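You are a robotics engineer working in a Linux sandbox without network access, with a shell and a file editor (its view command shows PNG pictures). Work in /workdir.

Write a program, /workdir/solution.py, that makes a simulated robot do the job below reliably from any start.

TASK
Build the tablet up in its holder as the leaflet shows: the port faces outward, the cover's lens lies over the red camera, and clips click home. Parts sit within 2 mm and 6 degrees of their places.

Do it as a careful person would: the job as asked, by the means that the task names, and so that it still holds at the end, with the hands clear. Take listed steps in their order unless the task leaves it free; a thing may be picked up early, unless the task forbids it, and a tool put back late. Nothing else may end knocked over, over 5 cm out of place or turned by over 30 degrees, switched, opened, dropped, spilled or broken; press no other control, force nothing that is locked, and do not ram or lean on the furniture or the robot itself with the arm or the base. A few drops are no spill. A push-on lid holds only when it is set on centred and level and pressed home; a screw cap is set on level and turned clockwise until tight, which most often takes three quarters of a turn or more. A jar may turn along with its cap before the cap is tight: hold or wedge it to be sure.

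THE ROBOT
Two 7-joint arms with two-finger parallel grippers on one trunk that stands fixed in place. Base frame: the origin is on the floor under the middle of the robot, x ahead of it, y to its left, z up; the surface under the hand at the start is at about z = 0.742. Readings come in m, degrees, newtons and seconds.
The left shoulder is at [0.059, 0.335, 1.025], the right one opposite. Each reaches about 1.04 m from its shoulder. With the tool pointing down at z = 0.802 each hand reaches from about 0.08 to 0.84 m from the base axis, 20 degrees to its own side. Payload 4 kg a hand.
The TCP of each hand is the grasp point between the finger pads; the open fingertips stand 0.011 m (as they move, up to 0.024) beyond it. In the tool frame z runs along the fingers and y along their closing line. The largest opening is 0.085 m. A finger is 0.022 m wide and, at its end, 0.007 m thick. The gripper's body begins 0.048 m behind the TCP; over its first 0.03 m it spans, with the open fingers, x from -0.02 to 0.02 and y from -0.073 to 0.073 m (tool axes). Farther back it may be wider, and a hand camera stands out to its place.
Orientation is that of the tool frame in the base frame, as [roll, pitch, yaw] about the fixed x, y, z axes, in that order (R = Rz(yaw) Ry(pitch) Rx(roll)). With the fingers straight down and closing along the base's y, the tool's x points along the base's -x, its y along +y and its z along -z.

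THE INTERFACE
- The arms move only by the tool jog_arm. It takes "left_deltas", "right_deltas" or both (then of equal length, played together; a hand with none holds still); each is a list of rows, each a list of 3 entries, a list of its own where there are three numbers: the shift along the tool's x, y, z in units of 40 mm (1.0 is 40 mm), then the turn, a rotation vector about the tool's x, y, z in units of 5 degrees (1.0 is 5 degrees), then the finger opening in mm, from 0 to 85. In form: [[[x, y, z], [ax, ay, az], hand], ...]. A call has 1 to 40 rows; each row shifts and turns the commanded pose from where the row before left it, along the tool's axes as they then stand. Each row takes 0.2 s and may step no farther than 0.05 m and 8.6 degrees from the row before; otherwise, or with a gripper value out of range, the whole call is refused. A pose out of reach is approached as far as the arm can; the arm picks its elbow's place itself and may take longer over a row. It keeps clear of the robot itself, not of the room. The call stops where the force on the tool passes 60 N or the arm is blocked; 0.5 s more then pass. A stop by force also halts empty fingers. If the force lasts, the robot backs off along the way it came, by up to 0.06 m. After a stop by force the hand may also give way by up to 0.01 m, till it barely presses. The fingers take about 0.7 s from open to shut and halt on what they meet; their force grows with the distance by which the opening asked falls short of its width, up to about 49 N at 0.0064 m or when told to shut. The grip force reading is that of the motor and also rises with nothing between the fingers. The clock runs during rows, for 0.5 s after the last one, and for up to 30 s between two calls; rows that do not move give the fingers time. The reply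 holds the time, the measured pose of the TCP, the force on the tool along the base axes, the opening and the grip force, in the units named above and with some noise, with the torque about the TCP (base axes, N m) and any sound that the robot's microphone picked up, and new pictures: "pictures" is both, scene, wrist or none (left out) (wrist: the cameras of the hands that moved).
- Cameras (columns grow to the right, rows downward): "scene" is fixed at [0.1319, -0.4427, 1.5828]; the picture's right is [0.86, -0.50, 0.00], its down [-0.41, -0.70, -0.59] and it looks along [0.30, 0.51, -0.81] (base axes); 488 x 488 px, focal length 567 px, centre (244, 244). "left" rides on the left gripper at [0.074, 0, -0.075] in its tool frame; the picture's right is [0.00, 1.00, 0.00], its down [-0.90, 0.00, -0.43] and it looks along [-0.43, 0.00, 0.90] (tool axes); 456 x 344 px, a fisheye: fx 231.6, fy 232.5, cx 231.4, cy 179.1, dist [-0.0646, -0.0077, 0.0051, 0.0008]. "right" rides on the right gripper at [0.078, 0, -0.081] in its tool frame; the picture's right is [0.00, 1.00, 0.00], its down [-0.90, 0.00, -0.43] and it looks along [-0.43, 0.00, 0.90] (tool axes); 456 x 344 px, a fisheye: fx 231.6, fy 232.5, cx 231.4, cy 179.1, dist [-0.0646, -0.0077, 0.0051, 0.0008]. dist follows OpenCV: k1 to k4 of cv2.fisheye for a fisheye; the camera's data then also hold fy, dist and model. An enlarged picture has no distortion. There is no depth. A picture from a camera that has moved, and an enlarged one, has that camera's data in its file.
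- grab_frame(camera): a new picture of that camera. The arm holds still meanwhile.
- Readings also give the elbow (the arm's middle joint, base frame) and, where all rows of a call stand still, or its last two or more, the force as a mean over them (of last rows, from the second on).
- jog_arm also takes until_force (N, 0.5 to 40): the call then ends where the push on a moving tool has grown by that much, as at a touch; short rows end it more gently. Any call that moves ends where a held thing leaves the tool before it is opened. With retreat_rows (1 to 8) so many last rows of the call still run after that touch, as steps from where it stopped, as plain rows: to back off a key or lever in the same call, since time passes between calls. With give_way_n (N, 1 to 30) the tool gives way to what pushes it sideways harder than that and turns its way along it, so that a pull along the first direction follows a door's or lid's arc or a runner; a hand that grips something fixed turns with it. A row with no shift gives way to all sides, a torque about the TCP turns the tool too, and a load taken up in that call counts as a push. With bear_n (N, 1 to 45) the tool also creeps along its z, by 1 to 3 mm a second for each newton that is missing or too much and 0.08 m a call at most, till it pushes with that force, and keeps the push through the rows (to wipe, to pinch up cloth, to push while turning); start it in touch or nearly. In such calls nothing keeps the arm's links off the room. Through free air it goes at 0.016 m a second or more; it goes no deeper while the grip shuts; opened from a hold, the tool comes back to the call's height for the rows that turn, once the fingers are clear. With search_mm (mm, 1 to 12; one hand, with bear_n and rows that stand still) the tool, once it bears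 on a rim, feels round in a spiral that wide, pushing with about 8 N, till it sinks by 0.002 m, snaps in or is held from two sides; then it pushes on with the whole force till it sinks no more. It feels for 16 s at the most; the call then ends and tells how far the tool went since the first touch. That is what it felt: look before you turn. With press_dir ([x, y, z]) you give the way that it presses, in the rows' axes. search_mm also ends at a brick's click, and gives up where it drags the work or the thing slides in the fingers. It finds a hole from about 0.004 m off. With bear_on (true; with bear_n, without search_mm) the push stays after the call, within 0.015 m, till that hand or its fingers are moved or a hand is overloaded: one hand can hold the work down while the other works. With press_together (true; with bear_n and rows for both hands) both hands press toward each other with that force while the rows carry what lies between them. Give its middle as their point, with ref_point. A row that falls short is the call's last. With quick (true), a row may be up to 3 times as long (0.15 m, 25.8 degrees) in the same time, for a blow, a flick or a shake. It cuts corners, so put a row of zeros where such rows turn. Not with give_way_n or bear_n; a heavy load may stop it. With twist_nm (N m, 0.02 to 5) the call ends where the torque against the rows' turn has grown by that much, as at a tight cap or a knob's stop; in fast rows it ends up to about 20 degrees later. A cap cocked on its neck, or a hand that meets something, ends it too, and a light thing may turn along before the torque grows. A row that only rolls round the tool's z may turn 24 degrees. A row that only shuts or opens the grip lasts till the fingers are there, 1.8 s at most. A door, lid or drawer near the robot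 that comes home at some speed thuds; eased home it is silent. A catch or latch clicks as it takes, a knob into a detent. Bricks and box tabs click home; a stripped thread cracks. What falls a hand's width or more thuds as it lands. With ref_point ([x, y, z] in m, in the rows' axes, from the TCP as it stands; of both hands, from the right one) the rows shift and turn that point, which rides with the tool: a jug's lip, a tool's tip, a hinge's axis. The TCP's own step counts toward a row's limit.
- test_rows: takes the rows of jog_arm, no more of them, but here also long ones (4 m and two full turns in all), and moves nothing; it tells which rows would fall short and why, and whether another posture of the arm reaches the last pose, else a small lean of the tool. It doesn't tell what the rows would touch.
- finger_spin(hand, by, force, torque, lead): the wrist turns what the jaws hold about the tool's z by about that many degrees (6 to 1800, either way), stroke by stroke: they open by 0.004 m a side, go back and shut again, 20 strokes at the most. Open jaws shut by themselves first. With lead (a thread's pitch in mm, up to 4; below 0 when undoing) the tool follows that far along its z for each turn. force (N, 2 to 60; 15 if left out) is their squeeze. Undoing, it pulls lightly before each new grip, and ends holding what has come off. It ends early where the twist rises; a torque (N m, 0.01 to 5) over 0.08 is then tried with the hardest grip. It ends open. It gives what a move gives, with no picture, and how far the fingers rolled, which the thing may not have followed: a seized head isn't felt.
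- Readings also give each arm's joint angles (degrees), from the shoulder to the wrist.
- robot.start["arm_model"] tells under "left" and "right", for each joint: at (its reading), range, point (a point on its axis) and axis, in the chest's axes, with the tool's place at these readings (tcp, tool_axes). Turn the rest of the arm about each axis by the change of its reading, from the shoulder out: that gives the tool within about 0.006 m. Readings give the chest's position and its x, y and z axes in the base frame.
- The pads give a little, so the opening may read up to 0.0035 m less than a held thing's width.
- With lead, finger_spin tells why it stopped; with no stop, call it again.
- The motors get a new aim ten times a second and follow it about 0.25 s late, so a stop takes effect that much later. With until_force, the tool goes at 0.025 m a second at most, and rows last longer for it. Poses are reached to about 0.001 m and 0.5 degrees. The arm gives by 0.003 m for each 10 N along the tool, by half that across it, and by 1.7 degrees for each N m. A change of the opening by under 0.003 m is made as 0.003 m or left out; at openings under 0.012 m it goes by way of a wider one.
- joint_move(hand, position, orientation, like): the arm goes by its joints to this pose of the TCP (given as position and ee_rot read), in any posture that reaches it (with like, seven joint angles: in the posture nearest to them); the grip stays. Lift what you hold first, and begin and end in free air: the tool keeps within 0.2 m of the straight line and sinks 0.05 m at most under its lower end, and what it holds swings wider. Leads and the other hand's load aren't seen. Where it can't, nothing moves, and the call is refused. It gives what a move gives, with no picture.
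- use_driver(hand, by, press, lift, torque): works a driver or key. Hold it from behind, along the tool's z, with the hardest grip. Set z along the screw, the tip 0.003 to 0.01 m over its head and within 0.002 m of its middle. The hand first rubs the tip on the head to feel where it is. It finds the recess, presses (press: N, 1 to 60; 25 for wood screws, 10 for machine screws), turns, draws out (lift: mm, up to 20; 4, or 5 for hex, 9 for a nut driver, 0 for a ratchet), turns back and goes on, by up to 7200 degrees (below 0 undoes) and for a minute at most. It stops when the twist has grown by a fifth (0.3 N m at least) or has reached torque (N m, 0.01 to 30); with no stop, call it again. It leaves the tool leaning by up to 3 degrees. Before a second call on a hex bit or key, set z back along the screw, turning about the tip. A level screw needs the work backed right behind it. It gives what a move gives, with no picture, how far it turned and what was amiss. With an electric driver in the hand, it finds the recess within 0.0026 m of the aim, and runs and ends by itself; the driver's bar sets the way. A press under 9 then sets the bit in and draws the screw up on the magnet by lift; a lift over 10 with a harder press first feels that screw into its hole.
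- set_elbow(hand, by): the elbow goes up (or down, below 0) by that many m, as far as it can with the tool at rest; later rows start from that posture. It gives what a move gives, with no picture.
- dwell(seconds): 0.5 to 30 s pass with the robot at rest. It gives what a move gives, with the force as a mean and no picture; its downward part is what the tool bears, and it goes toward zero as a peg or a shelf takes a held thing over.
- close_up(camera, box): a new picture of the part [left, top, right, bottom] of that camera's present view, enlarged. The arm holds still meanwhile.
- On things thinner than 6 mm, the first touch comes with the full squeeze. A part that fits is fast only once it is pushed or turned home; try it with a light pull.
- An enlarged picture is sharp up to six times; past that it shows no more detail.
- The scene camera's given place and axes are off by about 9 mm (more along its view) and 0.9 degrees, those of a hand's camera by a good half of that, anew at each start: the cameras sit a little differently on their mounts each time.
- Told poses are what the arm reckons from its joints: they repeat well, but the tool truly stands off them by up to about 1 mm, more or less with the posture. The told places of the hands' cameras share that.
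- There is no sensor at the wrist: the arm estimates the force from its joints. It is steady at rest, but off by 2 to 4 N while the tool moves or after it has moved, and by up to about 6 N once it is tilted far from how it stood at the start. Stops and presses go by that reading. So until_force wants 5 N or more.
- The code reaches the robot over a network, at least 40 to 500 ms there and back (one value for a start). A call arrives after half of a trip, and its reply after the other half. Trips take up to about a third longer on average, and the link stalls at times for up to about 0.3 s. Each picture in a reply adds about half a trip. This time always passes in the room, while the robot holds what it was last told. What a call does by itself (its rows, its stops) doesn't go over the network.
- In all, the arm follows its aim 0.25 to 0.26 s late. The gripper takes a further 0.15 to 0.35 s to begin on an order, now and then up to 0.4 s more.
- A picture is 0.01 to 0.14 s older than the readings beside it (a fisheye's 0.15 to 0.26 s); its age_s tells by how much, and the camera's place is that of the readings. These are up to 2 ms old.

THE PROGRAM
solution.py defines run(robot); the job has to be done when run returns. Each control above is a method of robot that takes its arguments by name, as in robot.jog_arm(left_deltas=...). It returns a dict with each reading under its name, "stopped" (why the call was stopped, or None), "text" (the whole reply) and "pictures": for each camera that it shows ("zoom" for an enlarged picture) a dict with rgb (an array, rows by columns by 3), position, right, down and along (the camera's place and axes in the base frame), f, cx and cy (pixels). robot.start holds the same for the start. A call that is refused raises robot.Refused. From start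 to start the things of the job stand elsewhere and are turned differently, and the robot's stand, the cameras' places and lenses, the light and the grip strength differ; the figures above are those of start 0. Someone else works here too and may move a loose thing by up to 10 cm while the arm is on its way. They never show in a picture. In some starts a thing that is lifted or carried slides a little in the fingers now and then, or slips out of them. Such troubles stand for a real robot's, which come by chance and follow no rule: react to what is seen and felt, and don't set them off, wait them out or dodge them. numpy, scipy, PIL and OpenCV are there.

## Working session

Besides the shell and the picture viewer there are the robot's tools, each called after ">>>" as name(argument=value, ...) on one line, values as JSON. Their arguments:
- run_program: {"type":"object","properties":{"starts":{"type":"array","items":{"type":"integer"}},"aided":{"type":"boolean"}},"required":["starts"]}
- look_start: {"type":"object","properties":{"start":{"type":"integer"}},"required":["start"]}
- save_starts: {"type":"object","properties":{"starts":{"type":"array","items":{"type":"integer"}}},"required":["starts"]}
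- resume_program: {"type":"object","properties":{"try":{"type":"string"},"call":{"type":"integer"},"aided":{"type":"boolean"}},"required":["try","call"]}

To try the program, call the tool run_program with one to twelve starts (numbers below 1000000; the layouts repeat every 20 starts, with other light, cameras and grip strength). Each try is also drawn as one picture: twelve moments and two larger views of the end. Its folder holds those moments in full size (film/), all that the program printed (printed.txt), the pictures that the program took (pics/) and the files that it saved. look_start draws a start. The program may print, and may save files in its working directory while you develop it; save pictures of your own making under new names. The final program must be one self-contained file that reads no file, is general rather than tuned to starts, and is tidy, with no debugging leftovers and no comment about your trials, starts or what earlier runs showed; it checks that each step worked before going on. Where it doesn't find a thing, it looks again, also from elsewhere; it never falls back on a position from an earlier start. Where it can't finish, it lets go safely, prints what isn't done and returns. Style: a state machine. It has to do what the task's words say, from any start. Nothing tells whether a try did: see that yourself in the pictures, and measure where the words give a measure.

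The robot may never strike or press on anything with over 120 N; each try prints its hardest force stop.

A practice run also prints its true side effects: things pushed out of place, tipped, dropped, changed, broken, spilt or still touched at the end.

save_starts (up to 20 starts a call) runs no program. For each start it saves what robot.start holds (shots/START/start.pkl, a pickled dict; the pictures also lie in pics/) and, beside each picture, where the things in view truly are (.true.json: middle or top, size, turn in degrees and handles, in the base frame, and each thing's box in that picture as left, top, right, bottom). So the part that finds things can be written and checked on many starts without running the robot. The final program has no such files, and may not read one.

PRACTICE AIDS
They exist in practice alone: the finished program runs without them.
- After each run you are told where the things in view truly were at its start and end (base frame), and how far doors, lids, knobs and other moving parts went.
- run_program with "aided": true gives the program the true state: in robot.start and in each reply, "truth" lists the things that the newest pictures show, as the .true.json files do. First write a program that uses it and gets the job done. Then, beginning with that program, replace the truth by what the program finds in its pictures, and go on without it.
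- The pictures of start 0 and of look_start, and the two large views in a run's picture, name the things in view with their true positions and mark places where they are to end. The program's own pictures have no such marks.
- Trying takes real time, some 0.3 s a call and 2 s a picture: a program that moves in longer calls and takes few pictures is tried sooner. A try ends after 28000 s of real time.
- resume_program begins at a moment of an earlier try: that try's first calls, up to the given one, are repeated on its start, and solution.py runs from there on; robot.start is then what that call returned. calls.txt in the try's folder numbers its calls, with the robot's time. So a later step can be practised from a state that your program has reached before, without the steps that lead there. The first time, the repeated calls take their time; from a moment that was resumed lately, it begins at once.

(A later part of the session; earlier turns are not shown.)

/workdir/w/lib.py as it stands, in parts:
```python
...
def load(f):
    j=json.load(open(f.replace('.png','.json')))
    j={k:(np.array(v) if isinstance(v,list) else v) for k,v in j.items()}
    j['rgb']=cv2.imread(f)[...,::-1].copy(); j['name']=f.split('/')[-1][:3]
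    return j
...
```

>>> run_program(starts=[3,4], aided=true)

```text
start 3: the program ran to its end; ended at 1224 s after 642 calls; force stops 0; side effects: none; picture: runs/015_start3/film.png
truly, at the start (base frame, m): tablet speaker middle [0.375, -0.083, 0.745], turned -110.0 degrees; tablet speaker middle [0.587, 0.178, 0.745], turned -89.0 degrees; antenna block middle [0.292, 0.172, 0.745], turned 11.0 degrees; vibration motor middle [0.374, -0.149, 0.745], turned -88.0 degrees; charging port board middle [0.42, 0.061, 0.745], turned 128.0 degrees; large camera middle [0.351, 0.001, 0.746], turned 147.0 degrees; small camera middle [0.451, -0.092, 0.745], turned -142.0 degrees; tablet main board middle [0.44, -0.175, 0.751], turned -90.0 degrees; tablet battery middle [0.593, -0.127, 0.745], turned 162.0 degrees; tablet battery middle [0.688, -0.23, 0.743], turned -96.0 degrees; battery bridge middle [0.337, -0.24, 0.744], turned -164.0 degrees; battery bridge middle [0.302, -0.013, 0.744], turned 42.0 degrees; shield can middle [0.392, -0.197, 0.744], turned 147.0 degrees; card reader middle [0.493, -0.095, 0.744], turned 13.0 degrees; modem module middle [0.262, -0.056, 0.742], turned -10.0 degrees; tablet back cover middle [0.444, 0.229, 0.753], turned 4.0 degrees
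truly, at the end (base frame, m): tablet speaker middle [0.491, -0.04, 0.757], turned -90.0 degrees; tablet speaker middle [0.491, 0.122, 0.757], turned -90.0 degrees; antenna block middle [0.53, 0.124, 0.757], turned -89.0 degrees; vibration motor middle [0.374, -0.149, 0.745], turned -88.0 degrees; charging port board middle [0.554, -0.05, 0.759], turned -90.0 degrees; large camera middle [0.562, 0.119, 0.758], turned -180.0 degrees; small camera middle [0.566, -0.024, 0.757], turned -91.0 degrees; tablet main board middle [0.44, -0.175, 0.751], turned -90.0 degrees; tablet battery middle [0.593, -0.127, 0.745], turned 162.0 degrees; tablet battery middle [0.688, -0.23, 0.743], turned -96.0 degrees; battery bridge middle [0.337, -0.24, 0.744], turned -164.0 degrees; battery bridge middle [0.302, -0.013, 0.744], turned 42.0 degrees; shield can middle [0.392, -0.197, 0.744], turned 147.0 degrees; card reader middle [0.493, -0.095, 0.744], turned 13.0 degrees; modem module middle [0.262, -0.056, 0.742], turned -10.0 degrees; tablet back cover middle [0.444, 0.229, 0.753], turned 4.0 degrees
-46.11 755.27] yaw -89.8 tilt 0.5 d [-0.23 -0.08 -0.16 -0.52 -0.5   0.01]
     #176 fit built q=0.64 [519.24  40.35 753.92] yaw -89.9 tilt 0.0 d [-0.63 -0.57 -0.01 -0.    0.   -0.  ]
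     touch True [-0.28  0.24  3.48 -0.02] z 784.4 [-0.3, 0.2, 1.5]
     fingers 26.5 -> 26.8, 0 N [0.5, 0.3, 1.9]
CHECK port board [call 619, 1178 s, cpu 123]
     pinpoint 0.58
     #177 fit_freely PORT q=0.81 [552.49 -51.   758.34] yaw -89.5 tilt 5.1 d [-0.2   0.06  4.41 -4.29  2.79 -2.28]
     #178 fit built q=0.82 [519.51  40.19 753.88] yaw -90.0 tilt 0.0 d [-0.47 -0.3  -0.05 -0.01  0.01 -0.07]
     offset port board [ 6.19 -0.02  4.49 -4.36  2.67  0.55]
port board, check: it lies off its place
RECOVER port board [call 621, 1181 s, cpu 123]
FIND port board [call 622, 1183 s, cpu 123]
     pinpoint 0.50
     #179 fit_freely PORT q=0.80 [552.52 -50.19 766.14] yaw -88.2 tilt 4.0 d [-1.06  0.06 12.19 -1.74  3.62 -1.02]
APPROACH port board [call 626, 1193 s, cpu 124]
     #180 fit_freely PORT q=0.65 [552.45 -51.   758.25] yaw -87.6 tilt 10.6 d [ 1.3   0.16 -7.82  2.59  7.    0.68]
PICK port board [call 628, 1198 s, cpu 125]
     grip right hand [552.3  -49.65 786.02] yaw -88 rel [ -6.44   0.33  27.04  -0.9  -10.6    0.08] w 23.0 room 1.7 bite 0.8 True cost 1.85 expo 0
     touch False [-0.67 -0.58  1.98 -0.19] z 783.4 [-0.3, -0.1, 1.6]
   [632] STOP stopped in row 3 (right hand): the held thing left the tool; the commanded pose is now the measured one
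     fingers 18.0 -> 8.8, 7 N [0.2, -0.8, 0.2]
     fingers 26.5 -> 26.8, 0 N [0.9, 0.5, -1.5]
port board, pick: the fingers did not close on it
RECOVER port board [call 634, 1209 s, cpu 125]
FIND port board [call 635, 1210 s, cpu 125]
     pinpoint 0.51
     #181 fit_freely PORT q=0.93 [555.14 -50.3  753.3 ] yaw -90.0 tilt 24.2 d [ 0.02  1.   -0.5  23.95 -3.33  0.37]
APPROACH port board [call 637, 1212 s, cpu 126]
port board, approach: there is no room for the fingers
RECOVER port board [call 637, 1212 s, cpu 126]
FIND port board [call 638, 1215 s, cpu 126]
     pinpoint 0.50
     #182 fit_freely PORT q=0.97 [555.05 -50.35 752.84] yaw -90.0 tilt 26.8 d [ 0.07  1.09 -0.96 26.61 -3.14  0.43]
APPROACH port board [call 640, 1218 s, cpu 127]
port board, approach: there is no room for the fingers
RECOVER port board [call 640, 1218 s, cpu 127]
FINISH port board [call 641, 1220 s, cpu 127]
Not done: port board, vibration motor, main board, modem, card reader, shield can, left battery, right battery, left bridge, right bridge, cover, pen

start 4: the program ran to its end; ended at 35 s after 32 calls; force stops 0; side effects: none; picture: runs/015_start4/film.png
truly, at the start (base frame, m): tablet speaker middle [0.412, 0.198, 0.745], turned -68.0 degrees; tablet speaker middle [0.342, 0.217, 0.745], turned 142.0 degrees; antenna block middle [0.263, 0.348, 0.743], turned -152.0 degrees; vibration motor middle [0.364, 0.032, 0.745], turned -162.0 degrees; charging port board middle [0.462, -0.054, 0.745], turned -94.0 degrees; large camera middle [0.373, -0.001, 0.746], turned -4.0 degrees; small camera middle [0.305, 0.086, 0.745], turned -113.0 degrees; tablet main board middle [0.393, -0.095, 0.744], turned -90.0 degrees; tablet battery middle [0.324, -0.081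, 0.745], turned -1.0 degrees; tablet battery middle [0.54, -0.061, 0.745], turned 95.0 degrees; battery bridge middle [0.265, -0.002, 0.742], turned -109.0 degrees; battery bridge middle [0.423, 0.098, 0.744], turned 140.0 degrees; shield can middle [0.356, 0.149, 0.744], turned -161.0 degrees; card reader middle [0.611, 0.176, 0.744], turned 73.0 degrees; modem module middle [0.284, -0.184, 0.744], turned -151.0 degrees; tablet back cover middle [0.512, 0.303, 0.753], turned 0.0 degrees
truly, at the end (base frame, m): tablet speaker middle [0.412, 0.198, 0.745], turned -68.0 degrees; tablet speaker middle [0.342, 0.217, 0.745], turned 142.0 degrees; antenna block middle [0.263, 0.348, 0.743], turned -152.0 degrees; vibration motor middle [0.364, 0.032, 0.745], turned -162.0 degrees; charging port board middle [0.462, -0.054, 0.745], turned -94.0 degrees; large camera middle [0.373, -0.001, 0.746], turned -4.0 degrees; small camera middle [0.305, 0.086, 0.745], turned -113.0 degrees; tablet main board middle [0.393, -0.095, 0.744], turned -90.0 degrees; tablet battery middle [0.324, -0.081, 0.745], turned -1.0 degrees; tablet battery middle [0.54, -0.061, 0.745], turned 95.0 degrees; battery bridge middle [0.265, -0.002, 0.742], turned -109.0 degrees; battery bridge middle [0.423, 0.098, 0.744], turned 140.0 degrees; shield can middle [0.356, 0.149, 0.744], turned -161.0 degrees; card reader middle [0.611, 0.176, 0.744], turned 73.0 degrees; modem module middle [0.284, -0.184, 0.744], turned -151.0 degrees; tablet back cover middle [0.512, 0.303, 0.753], turned 0.0 degrees
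SET_UP left speaker [call 0, 0 s, cpu 1]
['stopped', 'text', 'time', 'left_position', 'left_ee_rot', 'left_wrist_force', 'left_ft_torque', 'left_gripper_width', 'left_gripper_force', 'left_joint angles', 'left_elbow', 'left hand out of reach, approached as far as the arm can', 'right_position', 'right_ee_rot', 'right_wrist_force', 'right_ft_torque', 'right_gripper_width', 'right_gripper_force', 'right_joint angles', 'right_elbow', "left joints allow a turn about the tool's z of", 'chest position', 'chest axes', 'truth', 'pictures']
left speaker, set_up: the left arm did not get there (out of reach)
SET_UP left speaker [call 3, 8 s, cpu 1]
left speaker, set_up: the left arm did not get there (out of reach)
SET_UP left speaker [call 5, 9 s, cpu 1]
left speaker, set_up: the left arm did not get there (out of reach)
SET_UP left speaker [call 7, 11 s, cpu 1]
left speaker, set_up: the left arm did not get there (out of reach)
SET_UP left speaker [call 9, 13 s, cpu 1]
left speaker, set_up: the left arm did not get there (out of reach)
SET_UP left speaker [call 11, 14 s, cpu 1]
left speaker, set_up: the left arm did not get there (out of reach)
SET_UP left speaker [call 13, 16 s, cpu 1]
left speaker, set_up: the left arm did not get there (out of reach)
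SET_UP left speaker [call 15, 18 s, cpu 1]
left speaker, set_up: the left arm did not get there (out of reach)
SET_UP left speaker [call 17, 19 s, cpu 1]
left speaker, set_up: the left arm did not get there (out of reach)
SET_UP left speaker [call 19, 21 s, cpu 1]
left speaker, set_up: the left arm did not get there (out of reach)
SET_UP left speaker [call 21, 22 s, cpu 1]
left speaker, set_up: the left arm did not get there (out of reach)
SET_UP left speaker [call 23, 24 s, cpu 1]
left speaker, set_up: the left arm did not get there (out of reach)
SET_UP left speaker [call 25, 26 s, cpu 1]
left speaker, set_up: the left arm did not get there (out of reach)
SET_UP left speaker [call 27, 27 s, cpu 1]
left speaker, set_up: the left arm did not get there (out of reach)
SET_UP left speaker [call 29, 29 s, cpu 1]
left speaker, set_up: the left arm did not get there (out of reach)
FINISH left speaker [call 31, 30 s, cpu 1]
Not done: left speaker, right speaker, large camera, antenna, small camera, port board, vibration motor, main board, modem, card reader, shield can, left battery, right battery, left bridge, right bridge, cover, pen
```

```bash
cd /workdir; grep -v "fit TABLET" runs/015_start3/printed.txt | cut -c1-190 | head -170
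```

```text
SET_UP left speaker [call 0, 0 s, cpu 0]
['stopped', 'text', 'time', 'left_position', 'left_ee_rot', 'left_wrist_force', 'left_mean force', 'left_ft_torque', 'left_gripper_width', 'left_gripper_force', 'left_joint angles', 'left_el
     touch True [ 0.53 -0.8   6.91 -0.  ] z 777.8 [1.2, -1.2, 3.1]
     touch True [ 0.29 -0.34  7.65  0.1 ] z 777.7 [2.0, -0.6, -0.6]
left [519.81  39.73 753.93] -89.9337597155719 [-0.85  3.92  0.75 -0.07  0.14 -0.33] [0.83 0.82 0.88]
right [520.2   39.74 753.78] -89.9985599857365 [-4.22  2.9  -4.39 -0.47 -0.38 -0.01] [0.8  0.8  0.84]
CHOOSE left speaker [call 55, 140 s, cpu 29]
     leads [(587.0, 178.0, 742.0, 89), (376.0, -84.0, 742.0, 68), (286.0, -393.0, 742.0, 0), (286.0, -334.0, 742.0, 0), (286.0, -354.0, 742.0, 0)]
FIND left speaker [call 55, 140 s, cpu 35]
     pinpoint 0.86
     #15 fit_freely SPEAKER q=1.00 [586.57 177.72 742.64] yaw 91.4 tilt 1.8 d [0.11 0.35 0.51 1.76 0.09 0.45]
APPROACH left speaker [call 57, 149 s, cpu 36]
     #16 fit_freely SPEAKER q=1.00 [586.68 177.77 742.67] yaw 91.4 tilt 0.5 d [ 0.05 -0.12  0.04 -1.24  0.06  0.05]
PICK left speaker [call 59, 153 s, cpu 36]
     grip left hand [586.68 177.77 768.77] yaw 1 rel [ 0.   0.  26.1  0.   0.  90. ] w 22.0 room 2.2 bite 3.3 True cost -0.98 expo 0
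     touch True [ 0.32  0.32  3.16 -0.05] z 766.9 [1.9, 0.6, 0.6]
     fingers 17.0 -> 22.0, 33 N [0.6, 0.1, 0.9]
CARRY left speaker [call 64, 164 s, cpu 36]
SEAT left speaker [call 65, 167 s, cpu 36]
     #17 fit SPEAKER q=0.98 [489.97 120.78 765.01] yaw -90.2 tilt 0.5 d [ 0.46 -0.27 -0.38 -0.43 -0.05 -0.15]
     #18 fit built q=0.72 [520.63  40.48 753.97] yaw -90.0 tilt 0.0 d [-0.76  0.82  0.04  0.03  0.01 -0.04]
     touch True [-0.35 -0.24  5.08 -0.23] z 782.1 [0.1, 0.4, 2.4]
     #19 fit SPEAKER q=0.95 [490.86 121.9  760.53] yaw -90.3 tilt 0.0 d [ 0.    0.1  -0.12  0.01 -0.02 -0.12]
     #20 fit built q=0.68 [520.63  40.44 753.98] yaw -90.0 tilt 0.0 d [-0.71  0.82  0.05  0.03  0.01 -0.02]
     touch True [-0.34 -0.28  4.86 -0.07] z 782.0 [0.1, -1.1, 0.0]
     fingers 25.5 -> 25.9, 0 N [0.1, -1.3, -0.3]
CHECK left speaker [call 76, 183 s, cpu 36]
     pinpoint 0.87
     #21 fit_freely SPEAKER q=1.00 [490.54 121.07 754.69] yaw 90.2 tilt 1.2 d [-0.09  0.12  0.76  1.17 -0.2  -0.74]
     #22 fit built q=0.83 [520.37  40.24 753.88] yaw -90.0 tilt 0.0 d [-0.51  0.56 -0.05  0.01 -0.02 -0.06]
     offset left speaker [   0.16    0.18    0.84   -0.33   -1.85 -179.79]
PRESS left speaker [call 78, 185 s, cpu 37]
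     touch False [ 0.38 -0.29  2.3   0.13] z 784.6 [1.0, 1.1, 4.8]
left speaker, press: it is not felt in its place
RECOVER left speaker [call 80, 192 s, cpu 37]
FIND left speaker [call 81, 193 s, cpu 37]
     pinpoint 0.87
     #23 fit_freely SPEAKER q=0.88 [490.8  121.03 754.79] yaw 90.2 tilt 2.0 d [ 0.2  -0.    0.84 -1.89 -0.54 -0.8 ]
APPROACH left speaker [call 83, 195 s, cpu 38]
     #24 fit_freely SPEAKER q=0.86 [490.64 121.09 753.88] yaw 90.2 tilt 0.4 d [ 0.05  0.18 -0.91  1.55  0.28  0.04]
PICK left speaker [call 85, 199 s, cpu 39]
     grip left hand [490.64 121.09 780.62] yaw 0 rel [ 0.    0.   26.75  0.    0.   90.  ] w 22.0 room 0.4 bite 2.6 True cost -1.04 expo 0
     touch True [0.76 0.21 2.9  0.01] z 780.3 [1.2, 2.0, 3.1]
     fingers 17.0 -> 22.0, 29 N [0.3, 0.4, 1.5]
CARRY left speaker [call 90, 209 s, cpu 39]
SEAT left speaker [call 91, 211 s, cpu 39]
     #25 fit SPEAKER q=0.99 [489.63 119.69 765.67] yaw -89.7 tilt 0.1 d [ 0.56  0.08 -0.   -0.09 -0.12  0.02]
     #26 fit built q=0.64 [520.41  40.06 753.96] yaw -89.9 tilt 0.0 d [-0.33  0.6   0.03  0.02  0.01  0.  ]
     touch True [-0.25 -0.13  4.41 -0.35] z 780.7 [-0.1, 0.9, 0.6]
     fingers 25.5 -> 25.9, 0 N [-0.1, 0.8, 0.0]
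CHECK left speaker [call 97, 220 s, cpu 39]
     pinpoint 0.88
     #27 fit_freely SPEAKER q=0.98 [490.3  120.97 754.64] yaw 89.8 tilt 1.2 d [0.05 0.12 0.71 1.19 0.12 1.05]
     #28 fit built q=0.73 [520.38  39.79 753.89] yaw -90.0 tilt 0.0 d [-0.06  0.57 -0.03  0.   -0.01 -0.07]
     offset left speaker [ -0.18  -0.09   0.76  -0.15   1.88 179.76]
PRESS left speaker [call 99, 222 s, cpu 40]
     touch True [0.68 0.11 2.4  0.03] z 784.7 [0.9, 0.3, 1.2]
CHOOSE left speaker [call 102, 230 s, cpu 40]
     leads [(587.0, 178.0, 742.0, 89), (376.0, -84.0, 742.0, 68), (286.0, -393.0, 742.0, 0), (286.0, -334.0, 742.0, 0), (286.0, -354.0, 742.0, 0)]
FIND right speaker [call 102, 230 s, cpu 45]
     pinpoint 0.08
     #29 fit_freely SPEAKER q=0.90 [573.18 141.37 746.28] yaw 89.8 tilt 14.4 d [ 1.49  0.39  4.16 -0.03 14.39 -1.09]
     leads []
     pinpoint 0.83
     #30 fit_freely SPEAKER q=1.00 [374.79 -83.07 742.54] yaw 70.3 tilt 1.7 d [ 0.12  0.17  0.41  1.74 -0.1  -0.18]
APPROACH right speaker [call 108, 247 s, cpu 48]
     #31 fit_freely SPEAKER q=0.97 [375.   -82.99 741.91] yaw 70.4 tilt 0.3 d [ 0.14 -0.19 -0.62 -1.68 -0.22  0.1 ]
PICK right speaker [call 110, 251 s, cpu 48]
     grip left hand [375.   -82.99 768.01] yaw -20 rel [ 0.   0.  26.1  0.   0.  90. ] w 22.0 room 2.2 bite 3.3 True cost -0.89 expo 0
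     touch False [0.44 0.25 2.52 0.15] z 765.5 [2.0, 0.4, 4.4]
     fingers 17.0 -> 22.0, 28 N [2.4, 1.1, 0.6]
CARRY right speaker [call 115, 261 s, cpu 48]
SEAT right speaker [call 116, 264 s, cpu 48]
     #32 fit SPEAKER q=0.98 [489.68 -40.14 766.01] yaw -90.0 tilt 0.4 d [-0.77  0.09  0.22  0.15  0.    0.08]
     #33 fit built q=0.77 [520.18  40.13 753.97] yaw -89.9 tilt 0.0 d [-0.4   0.38  0.05  0.02 -0.02  0.04]
     touch True [ 0.22 -0.38  5.55 -0.17] z 780.2 [1.4, -0.8, 1.6]
     fingers 25.5 -> 25.9, 0 N [0.6, -0.1, 0.0]
CHECK right speaker [call 122, 273 s, cpu 49]
     pinpoint 0.87
     #34 fit_freely SPEAKER q=0.99 [490.71 -41.91 754.7 ] yaw 90.0 tilt 0.7 d [ 0.12  0.15  0.77  0.65  0.04 -0.9 ]
     #35 fit built q=0.88 [520.34  39.4  753.92] yaw -89.9 tilt 0.0 d [ 0.33  0.53 -0.    0.   -0.    0.04]
     offset right speaker [  0.26   0.22   0.77  -0.07   1.02 179.94]
PRESS right speaker [call 124, 275 s, cpu 49]
     touch False [-0.2  -0.19  2.4  -0.07] z 784.7 [0.4, 1.2, 3.6]
right speaker, press: it is not felt in its place
RECOVER right speaker [call 126, 282 s, cpu 49]
FIND right speaker [call 127, 283 s, cpu 49]
     pinpoint 0.90
     #36 fit_freely SPEAKER q=1.00 [490.32 -41.56 754.29] yaw 89.9 tilt 0.8 d [-0.12  0.16  0.35  0.13  0.79 -1.08]
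APPROACH right speaker [call 129, 285 s, cpu 51]
     #37 fit_freely SPEAKER q=0.81 [490.35 -41.39 754.35] yaw 90.0 tilt 0.1 d [ 0.17 -0.02  0.06 -0.2  -0.77  0.11]
PICK right speaker [call 131, 289 s, cpu 51]
     grip left hand [490.35 -41.39 780.62] yaw -0 rel [ 0.    0.   26.28  0.    0.   90.  ] w 22.0 room 0.4 bite 3.1 True cost -0.83 expo 0
     touch False [ 0.35 -0.21  2.6  -0.07] z 780.0 [0.2, 0.8, 5.9]
     fingers 17.0 -> 22.0, 29 N [1.1, 1.0, 5.7]
CARRY right speaker [call 136, 299 s, cpu 51]
SEAT right speaker [call 137, 301 s, cpu 51]
     #38 fit SPEAKER q=0.99 [489.22 -41.59 765.99] yaw -90.0 tilt 0.2 d [ 0.36 -0.07 -0.02 -0.14  0.06 -0.05]
     #39 fit built q=0.72 [520.17  40.21 753.94] yaw -90.0 tilt 0.0 d [-0.48  0.36  0.01  0.02 -0.   -0.06]
     touch True [-0.23  0.22  4.4  -0.09] z 780.6 [0.9, -0.7, 1.7]
     fingers 25.5 -> 25.9, 0 N [0.6, 0.0, 1.1]
CHECK right speaker [call 143, 310 s, cpu 52]
     pinpoint 0.90
     #40 fit_freely SPEAKER q=0.84 [489.83 -40.48 754.47] yaw 90.5 tilt 0.5 d [-0.12  0.08  0.54  0.5   0.13 -0.49]
     #41 fit built q=0.82 [519.96  40.31 753.87] yaw -90.0 tilt 0.0 d [-0.58  0.15 -0.06  0.01  0.02 -0.07]
     offset right speaker [  -0.22   -0.13    0.63    0.24   -0.79 -179.54]
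PRESS right speaker [call 145, 312 s, cpu 52]
     touch True [0.1  0.21 2.3  0.03] z 784.6 [-0.2, 0.5, 2.1]
CHOOSE right speaker [call 148, 320 s, cpu 53]
     leads [(351.0, 1.0, 742.0, 60), (720.0, -59.0, 742.0, 0)]
FIND large camera [call 148, 320 s, cpu 54]
     pinpoint 0.77
     #42 fit_freely LARGE_CAMERA q=0.96 [350.47   0.18 742.55] yaw 57.4 tilt 0.8 d [-0.18  0.18  0.42 -0.26  0.74  0.33]
APPROACH large camera [call 150, 324 s, cpu 54]
     #43 fit_freely LARGE_CAMERA q=0.99 [350.46   0.25 742.71] yaw 57.1 tilt 1.2 d [ 0.05  0.05  0.16  0.38  0.43 -0.26]
PICK large camera [call 152, 328 s, cpu 55]
     grip left hand [350.46   0.25 768.03] yaw -33 rel [ 0.    0.   25.32  0.    0.   90.  ] w 15.0 room 1.2 bite 3.7 True cost -1.17 expo 0
     touch False [ 0.58 -0.64  2.03 -0.13] z 766.2 [-1.3, 0.9, 4.8]
     fingers 10.0 -> 14.8, 28 N [1.0, -0.1, 1.0]
CARRY large camera [call 157, 339 s, cpu 55]
SEAT large camera [call 158, 342 s, cpu 55]
     #44 fit LARGE_CAMERA q=0.92 [560.99 118.71 764.27] yaw -89.9 tilt 0.5 d [ 0.01 -0.04 -0.08 -0.13 -0.11 -0.22]
     #45 fit built q=0.83 [520.46  40.39 753.94] yaw -89.9 tilt 0.0 d [-0.66  0.65  0.01  0.   -0.    0.02]
     touch True [ 0.08 -0.87  6.89  0.03] z 780.6 [0.5, 1.2, 0.5]
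     #46 fit LARGE_CAMERA q=0.92 [562.15 117.77 762.43] yaw -89.9 tilt 0.4 d [ 0.02  0.02 -0.08 -0.14 -0.09 -0.01]
     #47 fit built q=0.82 [520.33  40.17 753.91] yaw -89.9 tilt 0.0 d [-0.45  0.53 -0.01 -0.   -0.01 -0.  ]
     touch True [-0.06 -0.73  6.55  0.04] z 780.3 [1.3, -2.3, 1.4]
     fingers 18.5 -> 18.7, 0 N [1.4, 0.1, 1.4]
CHECK large camera [call 169, 358 s, cpu 56]
     pinpoint 0.83
     #48 fit_freely LARGE_CAMERA q=0.99 [562.47 118.77 754.62] yaw 0.4 tilt 2.2 d [-0.21  0.3   0.69  2.14  0.17  0.42]
     #49 fit built q=0.84 [520.45  40.15 753.92] yaw -90.1 tilt 0.0 d [-0.43  0.64 -0.   -0.   -0.   -0.13]
     offset large camera [-0.66 -0.06  0.69  1.55  1.82 90.47]
PRESS large camera [call 171, 361 s, cpu 56]
     touch False [ 0.38 -0.17  2.2   0.13] z 785.5 [0.1, -0.4, 5.0]
large camera, press: it is not felt in its place
RECOVER large camera [call 173, 367 s, cpu 56]
FIND large camera [call 174, 368 s, cpu 56]
     pinpoint 0.83
     #50 fit_freely LARGE_CAMERA q=0.94 [562.72 118.65 754.55] yaw 0.3 tilt 2.2 d [0.02 0.1  0.61 2.16 0.15 0.32]
APPROACH large camera [call 176, 371 s, cpu 57]
     #51 fit_freely LARGE_CAMERA q=0.89 [562.84 118.75 754.01] yaw 0.6 tilt 2.2 d [ 0.13  0.08 -0.55 -0.01 -0.61  0.29]
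PICK large camera [call 178, 375 s, cpu 59]
     grip left hand [557.84 118.7  779.85] yaw 1 rel [ 0.   -5.   25.84  0.    0.   90.  ] w 15.0 room 0.4 bite 3.2 True cost -0.67 expo 0
     touch False [-0.04 -0.4   1.11  0.12] z 777.9 [0.4, 0.8, 3.8]
     fingers 10.0 -> 14.8, 28 N [1.8, -0.3, 3.0]
CARRY large camera [call 183, 385 s, cpu 59]
SEAT large camera [call 184, 387 s, cpu 59]
     #52 fit LARGE_CAMERA q=0.85 [561.76 117.22 765.67] yaw -89.7 tilt 0.6 d [ 0.39  0.09 -0.02 -0.45 -0.02  0.18]
     #53 fit built q=0.79 [520.33  40.37 753.87] yaw -89.8 tilt 0.0 d [-0.65  0.52 -0.06 -0.01 -0.03  0.09]
     touch True [ 0.02  0.03  4.1  -0.29] z 780.4 [1.3, -0.3, 1.3]
     fingers 18.5 -> 18.7, 0 N [1.5, -0.7, 0.7]
CHECK large camera [call 190, 396 s, cpu 59]
     pinpoint 0.85
     #54 fit_freely LARGE_CAMERA q=0.89 [561.63 118.53 754.91] yaw -0.5 tilt 2.2 d [-0.09  0.28  0.98  2.21  0.08 -0.46]
     #55 fit built q=0.89 [520.01  40.23 753.93] yaw -89.9 tilt 0.0 d [-0.51  0.2  -0.   -0.   -0.    0.03]
     offset large camera [-0.23 -0.25  0.98  1.67  1.79 89.43]
PRESS large camera [call 192, 398 s, cpu 59]
     touch False [0.28 0.03 2.3  0.13] z 785.6 [-1.1, 1.3, 5.7]
large camera, press: it is not felt in its place
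RECOVER large camera [call 194, 404 s, cpu 59]
FIND large camera [call 195, 405 s, cpu 59]
     pinpoint 0.84
     #56 fit_freely LARGE_CAMERA q=0.99 [561.93 118.04 754.83] yaw -0.6 tilt 2.0 d [-0.18 -0.26  0.88 -1.96  0.19 -0.6 ]
APPROACH large camera [call 197, 408 s, cpu 60]
     #57 fit_freely LARGE_CAMERA q=0.83 [561.93 118.24 754.3 ] yaw -0.6 tilt 0.8 d [ 0.    0.22 -0.52  1.49  0.41  0.03]
PICK large camera [call 199, 412 s, cpu 61]
     grip left hand [561.93 118.24 779.85] yaw -1 rel [ 0.    0.   25.55  0.    0.   90.  ] w 15.0 room 0.4 bite 3.5 True cost -1.06 expo 0
     touch False [-0.33 -0.25  0.81 -0.02] z 777.6 [0.6, -0.1, 3.4]
     fingers 10.0 -> 14.8, 28 N [1.0, 0.7, 5.0]
```

```bash
cd /workdir && python3 - <<'EOF'
import pickle,numpy as np
np.set_printoptions(suppress=True,precision=1,linewidth=170)
L=pickle.load(open('runs/015_start4/log.pkl','rb'))
for w in L['winds'][:8]: print(np.array(w))
for k in range(20):
    s=pickle.load(open(f'shots/{k}/start.pkl','rb'))
    print(k,*[(np.array(s[h+'_position'])*1000,np.array(s[h+'_ee_rot'])[2],s[h+'_joint angles']) for h in ('left','right')],s['chest position'])
print(s['arm_model']['left'])
EOF
```

```text
[   1.     0.     0.   510.7  335.5 1065.1   38.5   27.6   64.    80.6  -24.7   86.8 -155.9]
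[  -1.    35.3    0.   456.8  -53.7 1000.9   22.1   27.4  -20.1   80.9    9.5   73.4  137.2]
[  -1.    20.6    0.1  350.9 -499.7 1050.5  -24.3    4.4    6.9  101.2   -0.7   74.4  161.3]
[   1.    32.9    0.3  534.7   25.7 1044.5   61.3   62.5  106.7   57.4  -73.5  117.3 -175.6]
[   1.    32.6    0.3  534.6   23.7 1045.    61.4   62.4  106.5   57.2  -73.5  117.2 -175.5]
[   1.    32.8    0.8  534.3   22.3 1043.7   61.7   62.4  106.5   57.9  -73.6  116.8 -175.3]
[   1.    32.9    0.8  533.8   20.5 1043.9   61.9   62.4  106.4   57.8  -73.7  116.8 -175.6]
[   1.    32.8    0.7  533.8   18.6 1042.4   61.8   63.1  107.7   57.6  -75.   117.5 -175.3]
0 (array([506.7, 198.2, 992.3]), np.float64(-180.0), [-5.9, 28.0, -34.7, 85.3, 16.4, 71.8, 149.2]) (array([ 522.8, -328.3,  995.6]), np.float64(179.9), [-34.0, 34.5, -57.8, 85.1, 29.6, 76.6, 154.0]) [-0.0, 0.0001, 1.0247]
1 (array([ 532.4,  105.4, 1024.5]), np.float64(180.0), [8.5, 34.1, -31.7, 68.3, 17.3, 82.3, 142.0]) (array([ 463. , -284.4, 1028.2]), np.float64(-180.0), [-41.8, 38.4, -84.5, 91.4, 38.3, 85.5, 135.2]) [-0.0, -0.0002, 1.0248]
2 (array([518.5, 161.4, 995.5]), np.float64(-179.9), [2.9, 29.6, -28.1, 80.2, 14.1, 73.7, 148.2]) (array([ 466.5, -277.4, 1081.3]), np.float64(-179.8), [-38.9, 31.0, -77.5, 82.8, 30.2, 89.8, 143.4]) [0.0001, -0.0, 1.0248]
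3 (array([ 526.5,  133.9, 1027.2]), np.float64(-179.9), [1.4, 33.0, -38.6, 71.9, 20.1, 81.7, 141.7]) (array([ 459.7, -290.4, 1086.8]), np.float64(180.0), [-42.3, 30.6, -79.8, 83.4, 30.0, 90.5, 144.4]) [-0.0002, 0.0001, 1.0248]
4 (array([ 510.7,  335.5, 1065.1]), np.float64(-179.9), [38.5, 27.6, 64.0, 80.6, -24.7, 86.8, -155.9]) (array([ 456.8,  -53.7, 1000.9]), np.float64(180.0), [22.1, 27.4, -20.1, 80.9, 9.5, 73.4, 137.2]) [-0.0001, 0.0002, 1.0247]
5 (array([ 502.6,  206.5, 1057.3]), np.float64(180.0), [-11.8, 26.6, -44.0, 77.5, 18.3, 83.0, 148.6]) (array([ 508.6, -189.8,  982.2]), np.float64(-179.9), [-12.2, 33.1, -48.6, 85.1, 25.2, 73.2, 141.0]) [0.0001, -0.0001, 1.0246]
6 (array([ 452.3,   82.9, 1039.4]), np.float64(-180.0), [19.5, 23.2, -19.2, 79.8, 7.6, 78.2, 141.3]) (array([ 478.4, -258.5, 1017.7]), np.float64(-180.0), [-35.3, 38.6, -79.2, 89.5, 38.1, 83.6, 134.1]) [-0.0, -0.0001, 1.0249]
7 (array([ 493.5,  228.4, 1039.1]), np.float64(180.0), [-16.8, 25.8, -46.4, 83.0, 18.8, 79.2, 149.8]) (array([ 525.3, -137.7, 1023.5]), np.float64(-179.9), [0.1, 33.0, -39.7, 73.2, 20.5, 80.8, 141.7]) [0.0, -0.0, 1.0247]
8 (array([ 467.4,  277.6, 1031.8]), np.float64(-180.0), [-36.3, 28.6, -67.2, 90.1, 26.7, 79.2, 146.5]) (array([ 445.7, -114. , 1034.1]), np.float64(179.9), [6.9, 22.3, -32.6, 84.6, 12.2, 76.5, 139.5]) [-0.0001, 0.0, 1.0248]
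9 (array([ 474.4,  263.8, 1001.3]), np.float64(180.0), [-30.5, 29.1, -60.4, 92.5, 26.1, 73.9, 145.9]) (array([ 503.6, -204.6, 1022. ]), np.float64(180.0), [-16.0, 30.7, -52.2, 82.1, 24.2, 78.9, 143.1]) [0.0001, 0.0001, 1.0248]
10 (array([ 448.4,  100.6, 1063.9]), np.float64(180.0), [14.4, 21.4, -24.1, 78.6, 8.7, 81.7, 141.8]) (array([ 533.7, -328.9, 1005. ]), np.float64(-180.0), [-35.9, 39.1, -66.3, 81.8, 35.9, 81.7, 149.7]) [-0.0001, 0.0001, 1.025]
11 (array([ 469.8,  273.8, 1003.5]), np.float64(-179.9), [-32.4, 28.0, -60.5, 93.3, 25.3, 73.7, 147.4]) (array([ 490.8, -233.8, 1067.6]), np.float64(-180.0), [-26.8, 32.0, -68.1, 79.1, 29.4, 88.0, 141.1]) [0.0001, -0.0, 1.0247]
12 (array([ 422.9,  180.7, 1066.8]), np.float64(-179.9), [1.3, 13.4, -26.7, 88.9, 6.0, 79.2, 151.5]) (array([ 519.5, -157.2,  982.5]), np.float64(-179.9), [-5.3, 34.5, -44.4, 80.8, 24.3, 74.5, 139.6]) [-0.0001, 0.0001, 1.0246]
13 (array([ 500.2,  211.9, 1012.6]), np.float64(179.9), [-17.4, 30.5, -52.3, 84.5, 24.3, 76.9, 143.5]) (array([ 428.1, -168.3, 1065.2]), np.float64(-180.0), [-9.1, 17.8, -44.5, 87.1, 12.5, 80.2, 143.8]) [0.0002, 0.0001, 1.0247]
14 (array([ 446.3,  110.1, 1060. ]), np.float64(180.0), [2.5, 23.7, -41.3, 80.1, 15.5, 81.9, 136.5]) (array([ 451.5, -302. , 1074.9]), np.float64(-179.9), [-46.3, 33.0, -85.0, 86.8, 32.8, 89.9, 142.3]) [0.0001, 0.0, 1.0246]
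15 (array([490.3, 236.2, 987.9]), np.float64(-179.9), [-29.0, 38.9, -71.8, 90.2, 37.6, 78.5, 133.2]) (array([ 514. , -174.8, 1038.5]), np.float64(-179.9), [-9.2, 31.6, -48.6, 75.9, 23.4, 82.7, 142.0]) [0.0001, -0.0001, 1.0248]
16 (array([ 504.3,  202. , 1036.3]), np.float64(-179.9), [-8.8, 26.6, -39.2, 80.0, 16.6, 79.2, 149.4]) (array([ 538.8, -321.6, 1006.8]), np.float64(-179.9), [-34.1, 39.2, -65.1, 80.3, 35.4, 82.3, 149.7]) [-0.0001, 0.0001, 1.0249]
17 (array([ 447. ,  309.1, 1060.1]), np.float64(180.0), [-48.1, 31.1, -82.2, 90.0, 30.9, 86.0, 144.8]) (array([ 505. , -199.6,  988.7]), np.float64(180.0), [-14.3, 32.2, -49.8, 85.7, 25.1, 73.8, 141.8]) [0.0, 0.0001, 1.0248]
18 (array([ 460.1,  289.2, 1059.2]), np.float64(-179.9), [-40.2, 27.3, -70.8, 87.6, 25.8, 83.4, 148.4]) (array([ 533.4, -107.8, 1020.6]), np.float64(179.8), [8.3, 33.9, -31.2, 69.2, 17.1, 81.3, 142.1]) [0.0, 0.0, 1.0248]
19 (array([ 424.8,  175.8, 1062.4]), np.float64(180.0), [-2.1, 14.8, -32.4, 88.8, 8.0, 78.8, 149.0]) (array([ 412.9, -202.6, 1075. ]), np.float64(-179.9), [-31.2, 21.9, -71.9, 89.8, 20.8, 83.5, 138.2]) [-0.0, 0.0001, 1.0248]
{'at': [-2.09, 14.8, -32.4, 88.77, 8.02, 78.76, 148.99], 'range': [[-175.0, 175.0], [-126.0, 126.0], [-175.0, 175.0], [2.0, 145.0], [-175.0, 175.0], [-117.0, 117.0], [-175.0, 175.0]], 'point': [[0.06, 0.33, -0.1284], [0.0598, 0.3354, 0.0], [0.1133, 0.3437, 0.2034], [0.1639, 0.3402, 0.4077], [0.336, 0.2294, 0.3679], [0.425, 0.1757, 0.3473], [0.4249, 0.1755, 0.1798]], 'axis': [[0.0, 0.0, -1.0], [-0.0365, 0.9993, 0.0], [0.2553, 0.0093, 0.9668], [0.4868, 0.8627, -0.1369], [0.8407, -0.5053, -0.1949], [0.5151, 0.8571, -0.0001], [0.0, -0.0001, -1.0]], 'slides': [False, False, False, False, False, False, False], 'tcp': [0.4249, 0.1755, 0.0378], 'tool_axes': [[-1.0, -0.0001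, 0.0], [-0.0001, 1.0, -0.0001], [0.0, -0.0001, -1.0]]}
```

```bash
cd /workdir && grep -n -A70 "^CHOOSE small camera" runs/015_start3/printed.txt | cut -c1-190 | cut -d- -f2- | head -100; grep -c "" runs/015_start3/printed.txt; grep -E "^[a-z]" runs/015_start3/printed.txt | sort | uniq -c
```

```text
491:CHOOSE small camera [call 475, 919 s, cpu 101]
     leads [(421.0, 60.0, 742.0, 123), (289.0, 166.0, 742.0, 10), (286.0, 178.0, 742.0, 10), (494.0, -98.0, 742.0, 102), (350.0, -1.0, 742.0, 61)]
FIND port board [call 475, 919 s, cpu 107]
     pinpoint 0.50
     #137 fit_freely PORT q=0.86 [419.78  62.39 727.83] yaw 127.7 tilt 6.8 d [  1.81  -1.04 -14.3   -6.43  -2.18   0.45]
APPROACH port board [call 477, 927 s, cpu 107]
     #138 fit_freely PORT q=0.52 [420.3   61.53 729.85] yaw 125.3 tilt 29.6 d [-0.93 -0.12  2.06 -0.98 30.76  1.5 ]
PICK port board [call 479, 931 s, cpu 108]
     grip left hand [415.44  66.95 751.33] yaw 125 rel [ -3.92  -2.28  22.22   7.85 -28.52  -2.  ] w 22.8 room 3.4 bite 2.3 False cost 2.77 expo 0
port board, pick: the left arm did not get there (out of reach)
RECOVER port board [call 481, 935 s, cpu 108]
   [482] STOP stopped in row 3 (left hand): the held thing left the tool; the commanded pose is now the measured one
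FIND port board [call 482, 936 s, cpu 108]
     pinpoint 0.51
     #139 fit_freely PORT q=0.80 [419.29  61.91 729.29] yaw 127.9 tilt 2.8 d [  1.4   -0.63 -12.84  -2.28  -1.57   0.8 ]
APPROACH port board [call 484, 939 s, cpu 109]
     #140 fit_freely PORT q=0.48 [419.56  60.7  738.51] yaw 128.4 tilt 7.1 d [-0.87  0.16  9.26  5.31 -4.92  0.5 ]
PICK port board [call 486, 942 s, cpu 109]
     grip left hand [418.68  62.31 764.2 ] yaw 128 rel [ 4.69  1.01 25.3  -2.98  6.47 -0.17] w 23.0 room 3.4 bite 2.3 False cost 2.59 expo 0
     touch False [-0.04  0.14  1.6   0.1 ] z 765.8 [1.1, 1.3, 3.9]
     fingers 18.0 -> 23.9, 38 N [-0.3, 2.6, 8.6]
SET_ASIDE port board [call 491, 952 s, cpu 109]
     touch False [-0.26 -0.01  0.45 -0.1 ] z 767.7 [2.0, 0.1, 0.3]
     fingers 26.5 -> 26.8, 0 N [2.0, 0.2, 0.5]
FIND port board [call 495, 960 s, cpu 109]
     pinpoint 0.51
     #141 fit_freely PORT q=0.78 [385.29  16.01 729.44] yaw 128.5 tilt 2.4 d [  1.47  -0.8  -12.69  -1.68  -1.74  -1.09]
APPROACH port board [call 497, 963 s, cpu 110]
     #142 fit_freely PORT q=0.48 [385.45  14.75 738.4 ] yaw 128.8 tilt 7.3 d [-0.82  0.4   9.01  3.62 -5.31  0.24]
PICK port board [call 499, 966 s, cpu 110]
     grip left hand [386.07  14.3  765.28] yaw 129 rel [ 2.58  0.71 26.76 -1.94  7.07 -0.12] w 23.0 room 4.5 bite 1.0 True cost 0.99 expo 0
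     touch False [-0.19 -0.4   0.52  0.24] z 765.8 [-0.2, 0.8, 2.3]
     fingers 18.0 -> 23.9, 39 N [-0.6, 1.0, 3.0]
CARRY port board [call 504, 975 s, cpu 110]
SEAT port board [call 505, 980 s, cpu 110]
     #143 fit PORT q=0.37 [554.16 -43.67 766.35] yaw -91.2 tilt 0.4 d [-1.21 -0.22 -0.07  0.01 -0.08 -1.72]
     pinpoint 0.28
     #144 fit_freely PORT q=0.77 [553.7  -49.15 764.32] yaw -89.7 tilt 2.3 d [ 1.26 -0.22 -2.13  1.02 -1.74 -0.28]
     #145 fit built q=0.77 [520.21  39.8  753.96] yaw -89.9 tilt 0.0 d [-0.07  0.4   0.03 -0.   -0.01  0.  ]
     touch True [-0.    0.24  2.42  0.1 ] z 782.1 [-0.8, 0.2, 1.7]
     fingers 26.5 -> 26.8, 0 N [-0.9, 0.2, 1.0]
CHECK port board [call 511, 990 s, cpu 111]
     pinpoint 0.57
     #146 fit_freely PORT q=0.81 [553.46 -41.61 757.85] yaw -93.9 tilt 2.8 d [-0.3   0.05  3.93  2.72  0.55  0.05]
     #147 fit built q=0.85 [520.09  40.05 753.93] yaw -89.9 tilt 0.0 d [-0.33  0.28  0.01 -0.   -0.   -0.  ]
     offset port board [-3.31  0.28  3.92  2.74  0.45 -4.  ]
port board, check: it lies off its place
RECOVER port board [call 513, 992 s, cpu 111]
FIND port board [call 514, 994 s, cpu 111]
     pinpoint 0.56
     #148 fit_freely PORT q=0.78 [553.32 -41.5  755.38] yaw -94.8 tilt 6.4 d [ 0.15 -0.14  1.43  6.16 -1.85 -0.72]
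APPROACH port board [call 516, 1001 s, cpu 112]
     #149 fit_freely PORT q=0.76 [553.37 -41.89 755.08] yaw -94.8 tilt 7.8 d [ 0.37  0.04 -0.32 -4.5  -5.83  0.42]
PICK port board [call 518, 1004 s, cpu 113]
     grip left hand [553.26 -41.08 782.  ] yaw 85 rel [  2.79   0.6   26.78  12.01   2.61 179.47] w 23.0 room 2.8 bite 1.0 True cost 0.91 expo 0
     touch True [ 0.42 -0.51  3.58  0.08] z 779.9 [-0.5, -0.5, -0.1]
     fingers 18.0 -> 22.0, 23 N [0.2, 0.3, -0.4]
CARRY port board [call 523, 1014 s, cpu 113]
SEAT port board [call 524, 1016 s, cpu 113]
     #150 fit PORT q=0.78 [551.99 -45.39 765.84] yaw -90.5 tilt 0.2 d [-0.12 -0.64 -0.06 -0.04 -0.2  -0.47]
     #151 fit built q=0.71 [519.76  40.   754.01] yaw -89.9 tilt 0.0 d [-0.28 -0.05  0.08  0.    0.01  0.02]
     touch True [ 0.4  -0.22  6.95 -0.03] z 783.9 [1.2, 3.2, 0.7]
     #152 fit PORT q=0.82 [552.83 -44.43 763.02] yaw -89.6 tilt 0.4 d [-0.14 -0.04 -0.04  0.01 -0.19  0.24]
     #153 fit built q=0.71 [520.05  40.04 753.96] yaw -89.9 tilt 0.0 d [-0.31  0.24  0.03 -0.01  0.02  0.08]
     touch True [-0.23  0.1   6.78 -0.15] z 783.7 [0.3, 1.4, 0.9]
     #154 fit PORT q=0.81 [552.76 -45.33 762.78] yaw -89.8 tilt 0.2 d [-0.11 -0.05 -0.04 -0.04 -0.19  0.14]
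     #155 fit built q=0.71 [520.1   39.82 753.97] yaw -89.9 tilt 0.0 d [-0.09  0.29  0.04 -0.    0.01  0.08]
     touch True [-0.11 -0.03  6.83 -0.01] z 783.8 [-0.1, 0.5, 0.7]
     fingers 26.5 -> 25.9, 0 N [0.0, 0.3, 0.3]
CHECK port board [call 540, 1038 s, cpu 113]
     pinpoint 0.68
677
      4 large camera, press: it is not felt in its place
      1 left [519.81  39.73 753.93] -89.9337597155719 [-0.85  3.92  0.75 -0.07  0.14 -0.33] [0.83 0.82 0.88]
      1 left speaker, press: it is not felt in its place
      2 port board, approach: there is no room for the fingers
      3 port board, check: it lies off its place
      2 port board, pick: the fingers did not close on it
      1 port board, pick: the left arm did not get there (out of reach)
      1 port board, seat: it cannot be set in as it is held
      1 right [520.2   39.74 753.78] -89.9985599857365 [-4.22  2.9  -4.39 -0.47 -0.38 -0.01] [0.8  0.8  0.84]
      1 right speaker, press: it is not felt in its place
      8 small camera, press: it is not felt in its place
```

```bash
cd /workdir && python3 - <<'EOF'
import pickle,numpy as np
np.set_printoptions(suppress=True,precision=1,linewidth=170)
L=pickle.load(open('runs/015_start3/log.pkl','rb'))
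W=np.array(L['winds'])
for s in (1,-1):
    w=W[W[:,0]==s]; print(s,len(w))
    last=None
    for r in w:
        if last is None or abs(r[1]-last[1])>25 or np.linalg.norm(r[3:5]-last[3:5])>200:
            print(r); last=r
EOF
```

```text
1 474
[   1.    23.4    0.   526.5  133.9 1027.2    1.4   33.   -38.6   71.9   20.1   81.7  141.7]
[  1.  119.6   0.4 512.7  78.2 880.   21.3  37.9 -13.1  85.7  10.   57.3  52.8]
[  1.  215.2   0.3 476.3  39.3 839.3  41.3  39.5  10.7  90.6  -9.1  51.  -27.1]
[  1.   31.4   0.2 495.   72.2 782.   13.9  48.3 -27.9  92.8  29.3  46.2 125.2]
[   1.    20.5    0.2  349.3  499.5 1050.2  -46.4    5.   -17.3  100.9    1.6   74.1  158.8]
[  1.   42.7   0.3 393.9 105.1 965.4   3.9  23.  -41.3  99.8  16.7  63.7 121.3]
[  1.   29.2   0.3 644.4 103.4 968.    9.4  51.7 -34.1  46.4  26.1  87.2 138.9]
[  1.   11.    0.3 643.6 305.2 967.1 -13.1  45.5 -35.6  60.1  25.1  81.1 154.3]
[  1.   13.1   0.2 394.3 305.4 967.2 -33.6  13.9 -45.3 110.9  11.4  59.9 155.3]
[  1.   13.6   0.4 648.3 176.2 829.   -1.1  56.9 -35.2  65.   31.3  67.  148.2]
[   1.    28.1    0.3  433.2 -107.1  829.1   29.8   54.1  -39.8   74.4   35.1   63.5  128.6]
[  1.   23.5   0.1 562.3 118.5 787.9   3.5  53.7 -35.7  83.1  35.3  54.8 131. ]
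[  1.  124.    0.3 281.9 230.5 827.   10.3  18.  -16.7 140.3  13.6  22.6  42.4]
[  1.   24.1   0.4 530.6 122.4 791.5  -0.3  52.5 -42.1  90.7  41.8  53.1 123.7]
[  1.   86.3   0.1 494.1 -48.2 827.5  25.   52.2 -31.7  74.3  28.2  61.2  74.8]
[  1.  125.2   0.2 565.2 -24.  792.2  25.9  57.6 -20.1  64.4  19.2  61.3  43.6]
[   1.   305.3    0.3  565.4  -19.7  805.8   46.1   55.4   24.9   66.6  -22.9   62.4 -110.7]
[  1.  125.7   0.3 565.9 -24.8 807.1  27.4  56.2 -17.   63.6  16.1  62.6  44.9]
[  1.  157.    0.2 386.2 111.1 825.4  26.2  30.4 -10.6 114.3   9.4  36.   14.5]
[   1.   307.7    7.2  554.3  -46.8  793.8   51.    62.7   31.    54.6  -23.6   74.  -116.3]
[  1.  118.1   0.1 556.8  20.1 837.8  25.3  49.2 -13.   71.5  11.4  60.6  54.5]
[   1.    20.5    0.3  348.5  499.6 1048.7  -42.9    4.9  -13.1  101.1    0.9   74.2  159.5]
-1 32
[  -1.     6.4    0.   459.7 -290.4 1086.8  -42.3   30.6  -79.8   83.4   30.    90.5  144.4]
[  -1.    20.5    0.2  350.6 -499.8 1049.6  -92.8   21.   -82.8   99.6   21.2   78.2  136.1]
[ -1.   37.7   0.2 546.3  39.8 906.9  16.4  58.1 -56.3  58.5  45.6  82.7 117.9]
[ -1.  127.4   0.1 510.3   8.3 874.8  17.2  49.1 -39.1  74.5  31.2  67.   31.4]
[ -1.  221.7   0.2 473.7  35.3 832.5  32.2  46.  -16.2  80.4  13.8  55.5 -51.4]
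[ -1.   38.5   0.3 494.5   6.2 781.6  11.4  61.4 -52.8  81.8  51.7  63.  105.8]
[  -1.    11.3    0.1  647.6 -299.9  962.1  -19.9   53.7  -60.2   58.9   44.5   87.9  143.9]
[  -1.    13.8    0.3  397.9 -300.3  960.   -50.4   29.3  -78.   111.    31.6   65.7  132. ]
[  -1.    20.6    0.4  350.1 -499.6 1050.6  -93.3   21.6  -84.    99.5   21.7   78.7  135.3]
[ -1.   68.9   0.4 599.9 -93.7 830.1   2.4  58.7 -47.9  69.6  42.8  69.5  84.6]
[ -1.  118.    0.2 552.5 -50.9 818.6  10.1  54.  -38.7  76.8  35.4  61.5  37.7]
[ -1.   69.1   0.2 604.8 -92.4 832.7   2.5  58.8 -47.9  68.8  42.7  69.7  84.8]
[  -1.    20.2    0.4  350.7 -500.5 1050.3  -92.8   19.7  -81.2   99.6   19.8   77.6  138. ]
```

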